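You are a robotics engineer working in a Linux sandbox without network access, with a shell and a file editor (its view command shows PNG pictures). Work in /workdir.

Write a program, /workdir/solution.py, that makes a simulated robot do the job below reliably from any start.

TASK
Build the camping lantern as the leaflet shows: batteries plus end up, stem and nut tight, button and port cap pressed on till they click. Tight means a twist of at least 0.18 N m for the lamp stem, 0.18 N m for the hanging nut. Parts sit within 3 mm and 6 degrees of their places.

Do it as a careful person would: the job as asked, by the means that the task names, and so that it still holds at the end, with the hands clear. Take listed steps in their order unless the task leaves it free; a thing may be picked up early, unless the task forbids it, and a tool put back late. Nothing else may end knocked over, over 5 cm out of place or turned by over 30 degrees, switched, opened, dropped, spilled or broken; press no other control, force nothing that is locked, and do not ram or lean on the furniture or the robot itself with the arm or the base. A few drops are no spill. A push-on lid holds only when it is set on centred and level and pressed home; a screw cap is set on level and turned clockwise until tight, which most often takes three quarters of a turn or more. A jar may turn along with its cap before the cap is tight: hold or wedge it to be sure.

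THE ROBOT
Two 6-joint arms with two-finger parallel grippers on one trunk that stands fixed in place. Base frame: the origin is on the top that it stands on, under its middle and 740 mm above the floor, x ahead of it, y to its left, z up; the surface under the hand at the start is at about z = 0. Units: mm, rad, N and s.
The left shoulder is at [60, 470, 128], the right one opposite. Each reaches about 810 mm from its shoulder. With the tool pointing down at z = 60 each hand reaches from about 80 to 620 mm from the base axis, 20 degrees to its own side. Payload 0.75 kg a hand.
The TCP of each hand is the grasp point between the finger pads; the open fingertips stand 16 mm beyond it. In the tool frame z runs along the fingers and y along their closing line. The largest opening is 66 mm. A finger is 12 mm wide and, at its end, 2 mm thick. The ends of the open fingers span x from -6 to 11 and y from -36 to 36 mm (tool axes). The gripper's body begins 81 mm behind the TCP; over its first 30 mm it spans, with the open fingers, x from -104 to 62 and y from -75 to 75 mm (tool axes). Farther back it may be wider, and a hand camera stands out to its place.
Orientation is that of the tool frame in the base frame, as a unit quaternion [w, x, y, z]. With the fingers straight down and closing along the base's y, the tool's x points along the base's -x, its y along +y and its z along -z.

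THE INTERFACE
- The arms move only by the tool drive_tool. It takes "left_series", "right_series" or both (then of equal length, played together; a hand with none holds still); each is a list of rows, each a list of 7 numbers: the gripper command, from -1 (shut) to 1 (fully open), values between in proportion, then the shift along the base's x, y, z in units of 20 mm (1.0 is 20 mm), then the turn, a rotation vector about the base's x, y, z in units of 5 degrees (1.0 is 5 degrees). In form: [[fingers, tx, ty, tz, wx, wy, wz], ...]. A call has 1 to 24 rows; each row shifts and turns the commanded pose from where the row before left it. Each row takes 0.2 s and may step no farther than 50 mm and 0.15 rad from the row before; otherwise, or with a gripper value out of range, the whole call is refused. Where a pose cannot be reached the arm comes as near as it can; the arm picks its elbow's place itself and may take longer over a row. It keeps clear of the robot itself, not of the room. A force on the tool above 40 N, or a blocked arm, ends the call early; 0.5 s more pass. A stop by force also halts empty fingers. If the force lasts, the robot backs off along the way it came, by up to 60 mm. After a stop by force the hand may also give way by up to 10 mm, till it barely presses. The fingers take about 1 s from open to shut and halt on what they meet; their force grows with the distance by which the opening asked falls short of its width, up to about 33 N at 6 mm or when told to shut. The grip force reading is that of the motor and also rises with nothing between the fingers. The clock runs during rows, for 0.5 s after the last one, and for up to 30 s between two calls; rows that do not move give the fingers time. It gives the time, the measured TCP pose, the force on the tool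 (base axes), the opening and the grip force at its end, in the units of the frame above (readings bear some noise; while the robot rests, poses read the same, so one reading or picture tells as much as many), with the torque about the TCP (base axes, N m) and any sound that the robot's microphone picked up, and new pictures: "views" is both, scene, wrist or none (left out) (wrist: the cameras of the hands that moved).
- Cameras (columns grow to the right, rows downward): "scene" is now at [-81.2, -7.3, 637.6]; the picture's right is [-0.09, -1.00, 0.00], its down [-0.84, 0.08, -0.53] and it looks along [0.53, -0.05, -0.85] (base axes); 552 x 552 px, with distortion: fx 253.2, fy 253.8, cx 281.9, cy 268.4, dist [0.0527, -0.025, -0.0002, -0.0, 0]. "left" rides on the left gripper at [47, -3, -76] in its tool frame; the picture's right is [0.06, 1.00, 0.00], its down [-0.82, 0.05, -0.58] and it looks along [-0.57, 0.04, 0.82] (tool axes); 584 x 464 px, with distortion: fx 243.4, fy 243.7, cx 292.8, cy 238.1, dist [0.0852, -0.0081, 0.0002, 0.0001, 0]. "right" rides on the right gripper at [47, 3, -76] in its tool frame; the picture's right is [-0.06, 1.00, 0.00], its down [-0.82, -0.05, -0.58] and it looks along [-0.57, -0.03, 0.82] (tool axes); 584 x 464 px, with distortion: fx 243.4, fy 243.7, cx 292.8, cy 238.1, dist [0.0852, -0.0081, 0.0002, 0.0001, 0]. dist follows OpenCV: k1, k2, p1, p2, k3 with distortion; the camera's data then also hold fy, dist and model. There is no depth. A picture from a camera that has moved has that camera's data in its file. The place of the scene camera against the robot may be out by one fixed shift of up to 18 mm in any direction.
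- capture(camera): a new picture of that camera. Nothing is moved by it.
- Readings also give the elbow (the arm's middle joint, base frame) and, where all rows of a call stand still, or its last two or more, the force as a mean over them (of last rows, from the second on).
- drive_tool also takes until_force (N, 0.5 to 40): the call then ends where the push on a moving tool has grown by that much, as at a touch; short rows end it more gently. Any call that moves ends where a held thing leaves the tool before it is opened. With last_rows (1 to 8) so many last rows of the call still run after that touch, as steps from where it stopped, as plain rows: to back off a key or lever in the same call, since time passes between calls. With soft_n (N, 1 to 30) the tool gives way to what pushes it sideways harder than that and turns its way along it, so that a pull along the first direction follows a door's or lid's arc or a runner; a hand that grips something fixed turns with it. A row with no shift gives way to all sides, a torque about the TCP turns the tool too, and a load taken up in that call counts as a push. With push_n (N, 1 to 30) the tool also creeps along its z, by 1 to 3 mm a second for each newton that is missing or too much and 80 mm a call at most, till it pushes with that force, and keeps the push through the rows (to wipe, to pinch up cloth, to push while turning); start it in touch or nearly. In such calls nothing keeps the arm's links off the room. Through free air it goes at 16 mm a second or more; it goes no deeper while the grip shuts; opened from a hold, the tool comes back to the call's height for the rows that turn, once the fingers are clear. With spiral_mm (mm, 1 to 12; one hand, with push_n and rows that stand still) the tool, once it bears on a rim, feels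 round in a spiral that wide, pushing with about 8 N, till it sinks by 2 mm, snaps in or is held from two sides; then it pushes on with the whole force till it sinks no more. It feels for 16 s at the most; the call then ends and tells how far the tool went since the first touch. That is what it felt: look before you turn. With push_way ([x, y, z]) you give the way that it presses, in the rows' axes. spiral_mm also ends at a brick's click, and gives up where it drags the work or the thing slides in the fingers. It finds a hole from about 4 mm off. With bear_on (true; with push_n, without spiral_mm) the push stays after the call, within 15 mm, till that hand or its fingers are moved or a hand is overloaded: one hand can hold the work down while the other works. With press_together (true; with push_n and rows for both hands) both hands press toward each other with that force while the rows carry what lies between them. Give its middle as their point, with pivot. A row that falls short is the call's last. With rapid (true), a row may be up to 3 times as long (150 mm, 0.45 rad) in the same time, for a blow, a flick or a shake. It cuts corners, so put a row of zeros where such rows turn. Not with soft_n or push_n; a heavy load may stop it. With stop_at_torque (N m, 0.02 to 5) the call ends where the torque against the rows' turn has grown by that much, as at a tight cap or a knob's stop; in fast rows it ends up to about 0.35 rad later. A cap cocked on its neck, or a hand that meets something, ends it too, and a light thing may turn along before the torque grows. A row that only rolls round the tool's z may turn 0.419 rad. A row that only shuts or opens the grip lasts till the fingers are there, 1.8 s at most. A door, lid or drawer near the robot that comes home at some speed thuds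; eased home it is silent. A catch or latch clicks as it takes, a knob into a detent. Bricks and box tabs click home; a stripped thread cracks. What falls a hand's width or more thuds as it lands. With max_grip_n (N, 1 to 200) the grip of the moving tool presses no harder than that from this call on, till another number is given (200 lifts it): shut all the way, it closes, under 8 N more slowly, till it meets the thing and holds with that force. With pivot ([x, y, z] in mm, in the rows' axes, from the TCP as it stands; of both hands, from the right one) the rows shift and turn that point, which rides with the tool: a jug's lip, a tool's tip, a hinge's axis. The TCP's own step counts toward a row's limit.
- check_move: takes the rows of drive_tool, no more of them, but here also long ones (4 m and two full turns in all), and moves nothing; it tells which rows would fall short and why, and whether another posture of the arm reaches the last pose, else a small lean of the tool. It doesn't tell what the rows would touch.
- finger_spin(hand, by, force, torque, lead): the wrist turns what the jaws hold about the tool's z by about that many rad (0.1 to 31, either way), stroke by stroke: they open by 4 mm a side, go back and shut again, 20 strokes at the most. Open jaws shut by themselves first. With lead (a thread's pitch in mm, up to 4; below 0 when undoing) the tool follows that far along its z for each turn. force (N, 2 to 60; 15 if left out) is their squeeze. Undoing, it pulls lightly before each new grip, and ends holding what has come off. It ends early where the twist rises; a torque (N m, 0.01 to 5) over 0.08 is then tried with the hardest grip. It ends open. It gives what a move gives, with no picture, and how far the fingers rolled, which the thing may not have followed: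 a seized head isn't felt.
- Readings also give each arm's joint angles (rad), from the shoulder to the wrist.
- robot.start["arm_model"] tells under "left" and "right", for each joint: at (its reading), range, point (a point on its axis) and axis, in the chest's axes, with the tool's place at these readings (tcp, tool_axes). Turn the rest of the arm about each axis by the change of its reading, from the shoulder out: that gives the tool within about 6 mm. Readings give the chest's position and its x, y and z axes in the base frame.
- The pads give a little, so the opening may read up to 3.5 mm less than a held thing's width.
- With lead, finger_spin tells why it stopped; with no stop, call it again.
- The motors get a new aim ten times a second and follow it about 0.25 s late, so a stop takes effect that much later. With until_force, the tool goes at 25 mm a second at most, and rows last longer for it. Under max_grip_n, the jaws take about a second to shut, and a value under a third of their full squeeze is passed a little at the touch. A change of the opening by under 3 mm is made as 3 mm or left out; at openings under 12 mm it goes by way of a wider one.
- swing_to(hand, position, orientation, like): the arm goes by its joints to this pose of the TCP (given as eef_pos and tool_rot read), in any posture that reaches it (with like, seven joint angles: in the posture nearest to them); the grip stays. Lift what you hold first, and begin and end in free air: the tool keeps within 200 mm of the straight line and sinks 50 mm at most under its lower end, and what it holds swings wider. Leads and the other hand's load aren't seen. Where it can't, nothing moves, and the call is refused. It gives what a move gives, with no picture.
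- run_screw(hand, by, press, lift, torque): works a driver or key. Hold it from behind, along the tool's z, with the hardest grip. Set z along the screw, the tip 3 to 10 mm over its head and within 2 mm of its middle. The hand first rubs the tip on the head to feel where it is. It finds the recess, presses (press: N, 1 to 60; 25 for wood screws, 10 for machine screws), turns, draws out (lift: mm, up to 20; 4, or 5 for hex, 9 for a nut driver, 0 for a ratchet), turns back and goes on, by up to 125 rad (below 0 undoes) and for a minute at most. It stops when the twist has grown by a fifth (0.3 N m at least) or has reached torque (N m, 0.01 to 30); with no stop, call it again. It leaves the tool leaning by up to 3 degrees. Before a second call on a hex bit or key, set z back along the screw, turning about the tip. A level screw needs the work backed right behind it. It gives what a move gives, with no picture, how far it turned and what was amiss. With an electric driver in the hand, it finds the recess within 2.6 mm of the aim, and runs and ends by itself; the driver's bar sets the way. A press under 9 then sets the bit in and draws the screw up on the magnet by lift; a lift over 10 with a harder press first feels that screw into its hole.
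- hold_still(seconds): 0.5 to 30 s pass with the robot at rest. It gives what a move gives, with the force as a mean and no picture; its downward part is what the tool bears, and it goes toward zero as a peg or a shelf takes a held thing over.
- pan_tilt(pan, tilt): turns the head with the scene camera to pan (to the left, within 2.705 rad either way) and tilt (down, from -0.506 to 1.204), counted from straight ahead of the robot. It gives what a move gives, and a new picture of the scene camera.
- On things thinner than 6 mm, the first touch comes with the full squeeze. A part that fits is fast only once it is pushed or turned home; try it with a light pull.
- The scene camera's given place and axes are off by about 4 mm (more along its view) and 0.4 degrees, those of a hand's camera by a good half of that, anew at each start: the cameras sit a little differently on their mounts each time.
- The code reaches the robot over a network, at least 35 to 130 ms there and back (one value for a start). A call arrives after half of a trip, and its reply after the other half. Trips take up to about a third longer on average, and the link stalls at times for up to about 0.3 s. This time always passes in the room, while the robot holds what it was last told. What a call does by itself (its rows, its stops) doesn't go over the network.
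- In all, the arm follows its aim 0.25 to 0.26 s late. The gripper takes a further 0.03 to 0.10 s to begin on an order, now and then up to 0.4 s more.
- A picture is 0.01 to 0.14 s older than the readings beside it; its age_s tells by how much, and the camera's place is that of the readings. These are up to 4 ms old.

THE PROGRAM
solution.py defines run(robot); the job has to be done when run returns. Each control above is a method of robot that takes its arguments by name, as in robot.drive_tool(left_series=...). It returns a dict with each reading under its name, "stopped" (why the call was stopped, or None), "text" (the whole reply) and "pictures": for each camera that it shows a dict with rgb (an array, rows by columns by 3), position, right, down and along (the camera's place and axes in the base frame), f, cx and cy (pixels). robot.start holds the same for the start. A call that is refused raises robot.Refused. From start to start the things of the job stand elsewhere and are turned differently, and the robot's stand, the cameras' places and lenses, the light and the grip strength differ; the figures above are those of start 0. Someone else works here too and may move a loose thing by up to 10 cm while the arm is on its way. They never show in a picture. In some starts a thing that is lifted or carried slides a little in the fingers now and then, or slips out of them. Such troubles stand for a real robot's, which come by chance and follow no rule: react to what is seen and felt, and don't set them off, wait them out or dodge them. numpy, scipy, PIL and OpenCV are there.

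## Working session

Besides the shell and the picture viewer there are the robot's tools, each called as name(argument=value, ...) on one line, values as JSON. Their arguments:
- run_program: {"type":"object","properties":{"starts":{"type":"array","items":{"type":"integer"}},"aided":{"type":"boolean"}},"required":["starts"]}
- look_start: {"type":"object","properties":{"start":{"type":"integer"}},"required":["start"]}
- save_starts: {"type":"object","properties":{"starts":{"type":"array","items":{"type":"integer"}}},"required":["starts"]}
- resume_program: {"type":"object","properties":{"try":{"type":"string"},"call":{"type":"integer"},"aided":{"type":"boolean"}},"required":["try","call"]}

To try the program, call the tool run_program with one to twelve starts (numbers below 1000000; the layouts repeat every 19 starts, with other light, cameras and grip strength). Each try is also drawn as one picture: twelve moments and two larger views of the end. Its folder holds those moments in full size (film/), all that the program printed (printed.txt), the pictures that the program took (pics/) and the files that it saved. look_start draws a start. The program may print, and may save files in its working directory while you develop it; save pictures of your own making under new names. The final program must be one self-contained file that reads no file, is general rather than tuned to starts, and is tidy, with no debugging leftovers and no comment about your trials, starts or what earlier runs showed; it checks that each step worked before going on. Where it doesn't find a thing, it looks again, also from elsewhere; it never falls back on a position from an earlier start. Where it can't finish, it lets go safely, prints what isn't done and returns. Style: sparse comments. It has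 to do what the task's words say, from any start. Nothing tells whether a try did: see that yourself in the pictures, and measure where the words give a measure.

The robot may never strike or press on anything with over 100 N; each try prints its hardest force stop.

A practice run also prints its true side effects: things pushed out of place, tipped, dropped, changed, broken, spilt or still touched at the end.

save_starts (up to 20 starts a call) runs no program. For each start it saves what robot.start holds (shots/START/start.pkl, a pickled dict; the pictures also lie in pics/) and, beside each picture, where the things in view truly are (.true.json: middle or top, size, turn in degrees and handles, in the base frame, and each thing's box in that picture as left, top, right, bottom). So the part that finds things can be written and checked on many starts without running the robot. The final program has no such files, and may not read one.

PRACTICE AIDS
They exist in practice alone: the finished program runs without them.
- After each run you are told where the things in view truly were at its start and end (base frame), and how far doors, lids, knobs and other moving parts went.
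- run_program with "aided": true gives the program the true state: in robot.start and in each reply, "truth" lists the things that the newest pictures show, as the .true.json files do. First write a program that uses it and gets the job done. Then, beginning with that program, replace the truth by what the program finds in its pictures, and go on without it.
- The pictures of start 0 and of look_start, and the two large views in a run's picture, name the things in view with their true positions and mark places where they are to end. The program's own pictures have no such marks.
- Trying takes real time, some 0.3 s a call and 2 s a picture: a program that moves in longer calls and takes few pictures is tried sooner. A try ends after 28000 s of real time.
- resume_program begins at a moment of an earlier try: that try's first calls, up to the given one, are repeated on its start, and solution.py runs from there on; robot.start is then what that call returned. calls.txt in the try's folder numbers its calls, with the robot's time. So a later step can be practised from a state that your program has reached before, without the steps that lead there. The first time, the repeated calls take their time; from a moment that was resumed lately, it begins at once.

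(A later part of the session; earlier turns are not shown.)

```bash
cd /workdir; ls; wc -l src/*.py; cat dev/sol_full.py
```

```text
build.py
dev
pics
runs
shots
solution.py
src
start0
v
  119 src/a_geom.py
  180 src/b_shapes.py
  145 src/c_vision.py
  342 src/d_world.py
  322 src/e_arm.py
  148 src/f_job.py
  275 src/g_skills.py
  356 src/h_build.py
   18 src/i_run.py
 1905 total
import sys; sys.path.insert(0,'/workdir/dev')
from devjob import *
import re
ST=int(re.search(r'start(\d+)',os.getcwd())[1])
DROPS={104:['button','battery','rod'],105:['cap','battery','diffuser'],106:['battery','globe','nut'],107:['button','battery','stem','rod']}.get(ST,[])
_fetch=Dev.fetch
def fetch(j,t):
    _fetch(j,t)
    if t.kind in DROPS:
        DROPS.remove(t.kind); arm=t.parent; log(j.robot.n,'TEST DROP',t.kind,loud=True)
        if t.kind!='battery': arm.shift(Z*40); arm.shift(30*level(arm.q[0]+2.2))
        w,arm.jaws=arm.held_width,min((arm.width+5)/33-1,1); arm.shift(Z*15+20*level(arm.q[0]+2.2)*(t.kind!='battery')); arm.set_jaws(66); arm.shift(Z*20); arm.held_width=0; raise Trouble('test drop')
Dev.fetch=fetch
def main(j):
    lantern.Builder=lambda robot:j
    lantern.run(j.robot); log('END',j.robot.n,loud=True)
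def run(robot): guarded(main,robot)
```

```bash
cd /workdir; cat src/a_geom.py src/b_shapes.py src/c_vision.py
```

```text
"""Builds the camping lantern with two arms, guided by the scene and hand cameras.

One Kalman filter holds the errors of the arms and cameras and the pose of every part; each picture
refines it by fitting the parts' outlines. Lengths are in mm, angles in rad.
"""
import contextlib
import copy
import itertools

import cv2
import numpy as np
from numpy.linalg import inv, norm
from scipy.spatial import ConvexHull
from scipy.spatial.transform import Rotation

X, Y, Z = np.eye(3)
PI = np.pi
DEG = PI / 180


class Trouble(Exception):
    """A step cannot be done as things stand."""


# ---------------------------------------------------------------- geometry

def rot(w):
    return cv2.Rodrigues(np.asarray(w, float))[0]


def rotvec(R):
    return Rotation.from_matrix(R).as_rotvec()


def frame(p=(0, 0, 0), R=np.eye(3)):
    T = np.eye(4)
    T[:3, :3], T[:3, 3] = R, p
    return T


def upright(x, y, z=0, yaw=0):
    return frame((x, y, z), rot(Z * yaw))


def shifted(T, d):
    return frame(T[:3, 3] + d, T[:3, :3])


def nudge(d):
    return frame(d[:3], rot(d[3:]))


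def carry(T, points):
    return np.asarray(points, float) @ T[:3, :3].T + T[:3, 3]


def adjoint(T):
    R = T[:3, :3]
    return np.block([[R, np.cross(T[:3, 3], R.T).T], [np.zeros((3, 3)), R]])


def unit(v):
    return v / (norm(v, axis=-1, keepdims=True) + 1e-9)


def bearing(v):
    return np.arctan2(v[1], v[0])


def level(angle):
    return np.stack([np.cos(angle), np.sin(angle), 0 * angle], -1)


def wrap(angle):
    return (angle + PI) % (2 * PI) - PI


def lean(T):
    return np.arccos(np.clip(T[2, 2], -1, 1))


def heading(azimuth, pitch=0):
    """Tool axes: fingers down, camera looking towards azimuth, fingers swung that way by pitch."""
    return rot(Z * azimuth) @ rot(-Y * pitch) @ np.diag([-1.0, 1, -1])


# ---------------------------------------------------------------- kinematics

FLANGE = np.array([[0, 0, 1.0], [0, 1, 0], [-1, 0, 0]])
UPPER_ARM, CRANK, FOREARM, HAND = 305.94, 0.1974, 300, 200
JOINT_MIN = np.array([-3.0, -1.75, 0.46, -2.6, 0.2, -2.95])
JOINT_MAX = np.array([3.0, 1.18, 2.8, 2.6, 2.1, 2.95])


def forward(shoulder, q):
    """The tool frame, and the axis and a point of each joint."""
    waist = rot(Z * q[0])
    elbow = shoulder + waist @ rot(Y * (q[1] + CRANK)) @ Z * UPPER_ARM
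    fore = waist @ rot(Y * (q[1] + q[2] - PI / 2))
    wrist = elbow + fore[:, 0] * FOREARM
    bent = fore @ rot(X * q[3]) @ rot(Y * q[4])
    tool = frame(wrist + HAND * bent[:, 0], bent @ rot(X * q[5]) @ FLANGE)
    axes = np.array([Z, waist[:, 1], waist[:, 1], fore[:, 0], bent[:, 1], bent[:, 0]])
    return tool, axes, np.array([shoulder, shoulder, elbow, wrist, wrist, wrist])


def inverse(shoulder, T, strict=True):
    """Joint angles for a tool frame; if strict, None outside the comfortable range."""
    w = T[:3, 3] - HAND * T[:3, 2] - shoulder
    d = norm(w)
    rise = np.arccos(np.clip((UPPER_ARM ** 2 + d * d - FOREARM ** 2) / (2 * UPPER_ARM * d), -1, 1))
    bend = np.arccos(np.clip((UPPER_ARM ** 2 + FOREARM ** 2 - d * d) / (2 * UPPER_ARM * FOREARM), -1, 1))
    q = [bearing(w), np.arccos(w[2] / d) - rise - CRANK, PI - bend + CRANK]
    L = (rot(Z * q[0]) @ rot(Y * (q[1] + q[2] - PI / 2))).T @ T[:3, :3] @ FLANGE.T
    q = np.array(q + [np.arctan2(L[1, 0], -L[2, 0]), np.arccos(np.clip(L[0, 0], -1, 1)),
                      np.arctan2(L[0, 1], L[0, 2])])
    return None if strict and ((q < JOINT_MIN) | (q > JOINT_MAX)).any() else q


# ---------------------------------------------------------------- shapes

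def circle(r, z, x=0, y=0, n=None):
    """Points and tangents of a level circle; with a negative radius it runs clockwise."""
    n = n or max(48, int(2 * PI * abs(r)))
    a = np.arange(n) * 2 * PI / n
    return level(a) * r + (x, y, z), level(a + PI / 2)


def segment(a, b):
    a, b = np.array(a, float), np.array(b, float)
    f = np.arange(1.5, norm(b - a) - 1)[:, None]
    return a + f * unit(b - a), unit(b - a) + 0 * f


def corners(box):
    return np.array(list(itertools.product(*np.reshape(box, (3, 2)))), float)


def box_edges(box):
    return [segment(a, b) for a, b in itertools.combinations(corners(box), 2) if (a != b).sum() == 1]


def turned(*profile, x=0, y=0):
    """The cones (x, y, r0, z0, r1, z1) of a solid of revolution given by points (r, z)."""
    return [(x, y, *a, *b) for a, b in zip(profile, profile[1:]) if b[1] > a[1]]


def grid(xs, ys, zs):
    return np.stack(np.meshgrid(xs, ys, zs, indexing='ij'), -1).reshape(-1, 3).astype(float)


def box_gap(points, boxes):
    points = points[:, None]
    return norm(np.maximum(boxes[..., 0] - points, points - boxes[..., 1]).clip(0), axis=2).min(initial=60)


def box_cloud(boxes):
    return np.vstack([grid(*[np.linspace(a, b, int(2 + (b - a) / 15)) for a, b in box]) for box in boxes])


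class Shape:
    """Solids, the sharp edges that a camera sees on them, and points of known colour."""

    def __init__(self, cones=(), boxes=(), edges=(), skin=(), belly=(), plain=False):
        self.cones = np.array(cones, float).reshape(-1, 6)
        self.boxes = np.array(boxes, float).reshape(-1, 3, 2)
        self.edge, self.tangent = map(np.vstack, zip(*edges))
        self.skin = dict(skin)
        self.belly = belly  # radius, height and half-axis of the outer and inner bulge of a glass
        self.plain = plain  # nothing shows within the silhouette
        cloud = [circle(np.interp(z, (z0, z1), (r0, r1)), z, x, y, int(4 + max(r0, r1) / 2))[0]
                 for x, y, r0, z0, r1, z1 in self.cones for z in np.linspace(z0, z1, int(2 + (z1 - z0) / 15))]
        self.cloud = np.vstack(cloud + [box_cloud([box]) for box in self.boxes])
        self.middle = (self.cloud.min(0) + self.cloud.max(0)) / 2
        self.span = norm(self.cloud - self.middle, axis=1).max()
        self.radius, self.height = self.cones[:, [2, 4]].max(initial=0), self.cloud[:, 2].max()

    def outline(self, eye, step):
        """Points and tangents of the edges and of the silhouette, about step apart."""
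        keep = np.diff(np.arange(len(self.edge) + 1) // max(step, 1)) > 0
        points, tangents = [self.edge[keep]], [self.tangent[keep]]
        for x, y, r0, z0, r1, z1 in self.cones:
            slope, d = (r1 - r0) / (z1 - z0), eye - (x, y, z0)
            c = (r0 + slope * d[2]) / (norm(d[:2]) + 1e-6)
            n = int((z1 - z0) * norm(d[:2]) / norm(d) / step + 0.5)
            if abs(c) < 0.95 and n and not (self.belly and slope):
                for side in (1, -1):
                    out, h = level(bearing(d) + side * np.arccos(c)), (np.arange(n)[:, None] + 0.5) / n * (z1 - z0)
                    points.append((x, y, z0) + out * (r0 + slope * h) + Z * h)
                    tangents.append(side * unit(out * slope + Z) + 0 * h)
        for r, z, half in self.belly[int(norm(eye) > 400):]:
            d = (eye - Z * z) / (r, r, half)
            across = unit(np.cross(d, Z + 1e-3 * X))
            axes = np.array([across, np.cross(unit(d), across), unit(d)]) * (r, r, half)
            p, t = circle(np.sqrt(max(1 - 1 / (d @ d), 0)), 1 / norm(d), n=int(2 * PI * r / step))
            keep = abs(p @ axes[:, 2]) < 0.6 * half
            points.append(p[keep] @ axes + Z * z)
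            tangents.append(unit(t[keep] @ axes))
        points, tangents = np.vstack(points), np.vstack(tangents)
        keep = ~self.hides(points + 40 * unit(points - eye), eye, -0.15) if self.plain else slice(None)
        return points[keep], tangents[keep]

    def hides(self, points, eye, margin):
        """Which points the solids, grown by margin, hide from the eye."""
        hidden = np.zeros(len(points), bool)
        p, d = points[:, None], (eye - points)[:, None] + 1e-6
        if len(self.boxes):
            a, b = (self.boxes[..., 0] - margin - p) / d, (self.boxes[..., 1] + margin - p) / d
            hidden |= (np.minimum(a, b).max(2).clip(0) < np.maximum(a, b).min(2).clip(max=1)).any(1)
        if len(self.cones):
            x, y, r0, z0, r1, z1 = self.cones.T
            a, b = (z0 - margin - p[..., 2]) / d[..., 2], (z1 + margin - p[..., 2]) / d[..., 2]
            first, last = np.minimum(a, b).clip(0), np.maximum(a, b).clip(max=1)
            slope = (r1 - r0) / (z1 - z0)
            u, v, r, dr = p[..., 0] - x, p[..., 1] - y, r0 + margin + slope * (p[..., 2] - z0), slope * d[..., 2]
            A = d[..., 0] ** 2 + d[..., 1] ** 2 - dr ** 2
            B = u * d[..., 0] + v * d[..., 1] - r * dr
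            s = np.array([first, last, np.clip(-B / A, first, last)])
            hidden |= ((first < last) & ((A * s * s + 2 * B * s + u * u + v * v - r * r).min(0) < 0)).any(1)
        return hidden


def hoops(*circles):
    return np.vstack([circle(r, z, n=16)[0] for r, z in circles])


def knob(r, h, colour):
    return Shape(turned((r, 0), (r, h - 2.3), (r - 2.3, h)), edges=[circle(r, 0), circle(r, h - 2.3), circle(r - 2.3, h)],
                 skin={colour: hoops((r, 0.3 * h), (r, 0.6 * h), (0.5 * r, h), (0.7 * r, 0))}, plain=True)


DECK = 40
WELLS = 29 * level(np.arange(4) * PI / 2)[:, :2]
ROD_HOLES = 54.2 * level(np.arange(4) * PI / 2 + PI / 4)[:, :2]
PINS = {'button': (-18.5, -84.6), 'cap': (18.5, -84.6)}
SOCKETS = [(-56 - 42.7 * i, 0) for i in range(4)]
RACK_BOARD = (-204.5, 25, -25, 25, 0, 8)
LEAFLET = (0, 2, -211, 211, 0, 300)


def base_shape():
    rim, tangent = circle(63.8, DECK)
    free = (abs(rim[:, 0]) > 38) | (rim[:, 1] > 0)
    console = [(-37, -53), (-37, -103), (37, -103), (37, -53)]
    edges = [(rim[free], tangent[free]), (rim[free] - Z * (DECK - 0.5), tangent[free])]
    edges += [segment((*a, z), (*b, z)) for a, b in zip(console, console[1:]) for z in (0.5, DECK)]
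    edges += [segment((*a, 0.5), (*a, DECK)) for a in console[1:3]]
    edges += [circle(13.4, DECK, *w) for w in WELLS] + [circle(3.3, DECK, *h) for h in ROD_HOLES]
    top = np.vstack([hoops((46, DECK), (60, DECK), (63.8, 20)), grid((-30, -8, 8, 30), (-66, -76, -97), [DECK])])
    return Shape(turned((63.8, 0.5), (63.8, DECK)) + turned((4, DECK), (4, 100)), [(-37, 37, -103, -50, 0.5, DECK)],
                 edges, {'green': top})


def rack_shape(filled=()):
    """The rack, with the stem and rods that stand at the filled places."""
    cones = [(x, y, 10, 8, 10, 35) for x, y in SOCKETS] + [(x, y, 3, 35, 3, 168) for x, y in filled if x]
    skin = {'brown': grid(np.linspace(-198, 18, 12), (-17, 17), [8]), 'wood': grid((-228, -216, 40), (-15, 0, 15), [0])}
    if (0, 0) in filled:
        cones += turned((12.5, 8), (12.5, 88), (3, 88), (3, 144))
        skin['white'] = hoops((12.5, 20), (12.5, 45), (12.5, 70))
    return Shape(cones, [RACK_BOARD], box_edges(RACK_BOARD) + [circle(10, 35, *s) for s in SOCKETS], skin)


SHAPES = {
    'leaflet': Shape(boxes=[LEAFLET], edges=[segment((0, y, 0), (0, y, 150)) for y in (-211, 211)]
                     + [segment((0, -211, 0), (0, 211, 0))],
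                     skin={'grey': grid([0], np.linspace(-200, 200, 20), [10]),
                           'wood': grid([0], (-240, -225, 225, 240), np.linspace(5, 45, 5))}),
    'base': base_shape(),
    'hood': Shape(turned((64, 0), (64, 14), (22, 26), (22, 40)),
                  edges=[circle(64, 0), circle(64, 14), circle(22, 40), circle(4.5, 40)],
                  skin={'green': hoops((58, 16), (40, 21), (12, 40))}),
    'cover': Shape(turned((47.9, 0), (47.9, 27), (24.8, 27), (24.8, 45)),
                   edges=[circle(47.9, 0), circle(47.9, 27), circle(24.8, 45), circle(4.4, 45)],
                   skin={'green': hoops((48, 12), (40, 27), (15, 45))}),
    'reflector': Shape(turned((24, 0), (24, 6), (44.8, 6), (44.8, 9.2), (14.6, 9.2), (14.6, 23.4)),
                       edges=[circle(44.8, 9.2), circle(14.6, 23.4), circle(3.4, 23.4)],
                       skin={'grey': hoops((39, 9.2), (28, 9.2))}),
    'rack': rack_shape(),
    'stem': Shape(turned((12.5, 0), (12.5, 79.6), (2.8, 79.6), (2.8, 136)), edges=[circle(12.5, 79.6), circle(2.8, 136)],
                  skin={'white': hoops((12.5, 30), (12.5, 50), (12.5, 70), (8, 79.6))}),
    'rod': Shape(turned((2.9, 0), (2.9, 160)), edges=[circle(2.9, 0), circle(2.9, 160)]),
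    'diffuser': Shape(turned((18, 0), (18, 73.5)), edges=[circle(18, 0), circle(18, 73.5), circle(14, 73.5)],
                      skin={'white': hoops((18, 20), (18, 45), (18, 65), (16, 73.5))}),
    'battery': Shape(turned((13, 0), (13, 48)), edges=[circle(13, 0), circle(13, 48)],
                     skin={'blue': hoops((13, 16), (13, 28), (13, 38.8)), 'grey': hoops((8, 48), (13, 9.2))}),
    'seal': Shape(turned((30.2, 0), (30.2, 7.6)), edges=[circle(30.2, 0), circle(30.2, 7.6), circle(25.5, 7.6)],
                  skin={'red': hoops((27.8, 7.6), (30.2, 4))}),
    'button': knob(12.3, 18, 'yellow'),
    'nut': Shape(turned((9.2, 0), (9.2, 5.7), (16.4, 5.7), (16.4, 18.4), (12, 18.4), (12, 21.3)),
                 edges=[circle(9.2, 0), circle(16.4, 5.7), circle(16.4, 18.4), circle(12, 21.3)],
                 skin={'black': hoops((16.4, 9), (16.4, 15), (13, 5.7), (14, 18.4)), 'yellow': hoops((9.2, 2), (6.5, 0))}),
    'cap': knob(9, 16, 'black'),
    'globe': Shape(turned((28, 0), (28, 14), (39, 29), (44.5, 50), (39, 71), (28, 86), (28, 100)),
                   edges=[circle(28.1, 100), circle(-25, 100)], belly=[(43.7, 50, 41), (40.6, 50, 39)],
                   skin={'pale': hoops((36, 50), (30, 40), (30, 60))}),
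}


# ---------------------------------------------------------------- pictures

def ramp(value, zero, one):
    return np.clip((value - zero) / (one - zero), 0, 1)


class View:
    """A picture with the camera that took it. Colours are judged against the wood of the table."""

    def __init__(self, picture, camera):
        self.camera, self.signed = camera, False
        self.f = np.array([picture['f'], picture.get('fy', picture['f'])])
        self.centre = np.array([picture['cx'], picture['cy']])
        self.dist = np.array(picture.get('dist', np.zeros(5)), float)
        self.rgb = cv2.GaussianBlur(picture['rgb'].astype(np.float32), (0, 0), 0.6)
        self.usable = np.zeros(self.rgb.shape[:2], np.uint8)
        self.usable[3:-3, 3:-3] = 1
        light = np.log(self.rgb + 8)
        warmth, tint = light[..., 0] - light[..., 2], light[..., 0] - light[..., 1]
        wood = (abs(warmth - 0.55) < 0.2) & (abs(tint - 0.22) < 0.1) & (self.rgb[..., 0] > 80)
        if wood.mean() > 0.04:
            camera.wood = np.median(self.rgb[wood], 0)
        r, g, b = cv2.split(self.rgb * (WOOD / camera.wood).astype(np.float32))
        self.feature = cv2.merge([(r + g + b) / 3, 1.3 * (r - g), 1.3 * ((r + g) / 2 - b)])
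        self.slope = [cv2.Sobel(self.feature, -1, 1 - i, i) / 8 for i in (0, 1)]
        blue, green = np.log((b + 8) / (r + 8)), np.log((g + 8) / (r + 8))
        bright = np.maximum(np.maximum(r, g), b)
        lit = ramp(bright, 25, 45)
        plain = lit * ramp(green, 0.2, 0.1) * ramp(blue, 0.35, 0.2)
        self.colour = {
            'green': lit * ramp(green, 0.1, 0.3) * ramp(green - blue, 0.1, 0.3),
            'blue': lit * ramp(blue, 0.2, 0.5) * ramp(blue - green, 0.05, 0.2),
            'red': lit * ramp(green, -0.4, -0.6),
            'yellow': ramp(bright, 50, 80) * ramp(green - blue, 0.7, 1.0),
            'brown': lit * ramp(blue, -0.72, -0.88) * ramp(green, -0.75, -0.6),
            'wood': lit * ramp(abs(blue + 0.58), 0.25, 0.15) * ramp(abs(green + 0.22), 0.15, 0.08),
            'black': ramp(bright, 100, 60) * ramp(green, 0.3, 0.15),
            'grey': plain * ramp(blue, -0.35, -0.2),
            'white': plain * ramp(blue, -0.48, -0.36) * ramp(bright, 70, 110)}
        wood = self.colour['wood'] * ramp(blue, -0.42, -0.52) + 1e-4
        usual = cv2.blur(wood * blue.clip(-0.75, -0.5), (121, 121)) / cv2.blur(wood, (121, 121))
        self.colour['pale'] = plain * ramp(blue - usual, 0.04, 0.12) * ramp(blue, -0.1, -0.25)
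        self.haze = np.log((np.minimum(np.minimum(r, g), b) + 20) / (bright + 20))

    def glassy(self):
        """The same view, in which edges are those of the haze that glass lays over what is behind it."""
        view = copy.copy(self)
        view.feature, view.signed = cv2.merge([300 * self.haze] * 3), True
        view.slope = [cv2.Sobel(view.feature, -1, 1 - i, i) / 8 for i in (0, 1)]
        return view

    def pixels(self, local):
        p = local[..., :2] / np.maximum(local[..., 2:], 1)
        rr = np.minimum((p * p).sum(-1, keepdims=True), 3)
        k1, k2, p1, p2, k3 = self.dist
        p = p * (1 + rr * (k1 + rr * (k2 + rr * k3))) + 2 * p[..., :1] * p[..., 1:] * (p1, p2) \
            + (rr + 2 * p * p) * (p2, p1)
        return p * self.f + self.centre

    def project(self, points):
        return self.pixels(carry(inv(self.camera.pose()), points))

    def on_plane(self, uv, z):
        """Where the rays through these pixels reach height z; nan if they don't."""
        K = np.array([[self.f[0], 0, self.centre[0]], [0, self.f[1], self.centre[1]], [0, 0, 1]])
        p = cv2.undistortPoints(np.array(uv, float).reshape(-1, 1, 2), K, self.dist)[:, 0]
        T = self.camera.pose()
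        d = np.c_[p, np.ones(len(p))] @ T[:3, :3].T
        s = (z - T[2, 3]) / d[:, 2:]
        return T[:3, 3] + d * np.where(s > 0, s, np.nan)

    def sample(self, image, uv):
        uv = np.atleast_2d(uv).astype(np.float32)
        uv = uv if uv.ndim == 3 else uv[None]
        return cv2.remap(image, uv[..., 0], uv[..., 1], cv2.INTER_LINEAR, borderMode=cv2.BORDER_CONSTANT)

    def shows(self, points):
        local = carry(inv(self.camera.pose()), points)
        u, v = self.pixels(local).round().astype(int).clip(0, np.array(self.usable.shape[::-1]) - 1).T
        return (local[:, 2] > 15) & (norm(local[:, :2], axis=1) < 1.6 * local[:, 2]) & (self.usable[v, u] > 0)

    def cover(self, points, grow, mask=None):
        """Rule out the part of the picture within the hull of these points."""
        local = carry(inv(self.camera.pose()), points)
        local = local[local[:, 2] > 5]
        if len(local) > 2:
            hull = cv2.convexHull(self.pixels(local).clip(-3000, 3000).round().astype(np.int32))
            mask = self.usable if mask is None else mask
            cv2.fillConvexPoly(mask, hull, 0)
            cv2.polylines(mask, [hull], True, 0, 2 * grow + 1)

    def trace(self, points, tangents):
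        """Pixels and pixel normals of a curve."""
        uv = self.project(points)
        d = unit(self.project(points + 0.1 * tangents) - uv)
        return uv, np.c_[d[:, 1], -d[:, 0]]

    def motion(self, points, normals):
        """How far each point's pixel moves along its normal for a twist of the points."""
        T = self.camera.pose()
        local = carry(inv(T), points)
        uv = self.pixels(local)
        d = np.array([((self.pixels(local + 0.01 * a) - uv) * normals).sum(1) for a in T[:3, :3]]).T / 0.01
        return np.c_[d, np.cross(points, d)]

    def contrast(self, step):
        return step[..., 0] if self.signed else norm(step, axis=2)

    def edges(self, uv, normals, reach, from_dark=False):
        """The best edge within reach along each normal, and a weight for it."""
        offsets = np.arange(-reach - 1.5, reach + 1.6, 0.5)
        line = uv[:, None] + normals[:, None] * offsets[:, None]
        along = normals[:, None, ::-1] * (1.2, -1.2)
        f = sum(self.sample(self.feature, line + k * along) for k in (-1, 0, 1)) / 3
        step = (f[:, 4:] - f[:, :-4]) / 2
        g = step[..., 0] * (f[:, :-4, 0] < 80) if from_dark else self.contrast(step)
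        mid, offsets = g[:, 1:-1].clip(0), offsets[3:-3]
        merit = (mid >= g[:, :-2]) * (mid > g[:, 2:]) * mid / (mid + 15) * np.exp(-0.8 * (offsets / reach) ** 2)
        i, j = np.arange(len(uv)), merit.argmax(1)
        a, b, c = g[i, j], g[i, j + 1], g[i, j + 2]
        found = offsets[j] + 0.25 * np.clip((a - c) / np.minimum(a - 2 * b + c, -1e-6), -1, 1)
        return uv + normals * found[:, None], (merit.max(1) > 0) * b * b / (b * b + 36)

    def match(self, uv, normals, skin, reach, stride):
        """The shift of an outline and its coloured points that suits the picture best, and its score."""
        best = np.zeros(2)
        uv, normals = uv[::1 + len(uv) // 120], normals[::1 + len(uv) // 120, None]
        for reach, stride in ((reach, stride), (stride, 0.5)):
            steps = np.arange(-(reach // stride), reach // stride + 1) * stride
            shifts = best + grid(steps, steps, [0])[:, :2]
            gu, gv = (self.sample(s, uv[:, None] + shifts) for s in self.slope)
            across = self.contrast(gu * normals[..., :1] + gv * normals[..., 1:])
            along = abs(self.contrast(gu * normals[..., 1:] - gv * normals[..., :1]))
            sharp = np.maximum(across - along, 0)
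            score = (sharp / (sharp + 5)).mean(0)
            if skin:
                colours = np.vstack([self.sample(self.colour[name], p[:, None] + shifts) for name, p in skin.items()])
                score += (colours.mean(0) - score) * min(len(colours) / 30, 0.5)
            best = shifts[score.argmax()]
        return best, score.max()


WOOD = np.array([165.0, 131, 88])
```

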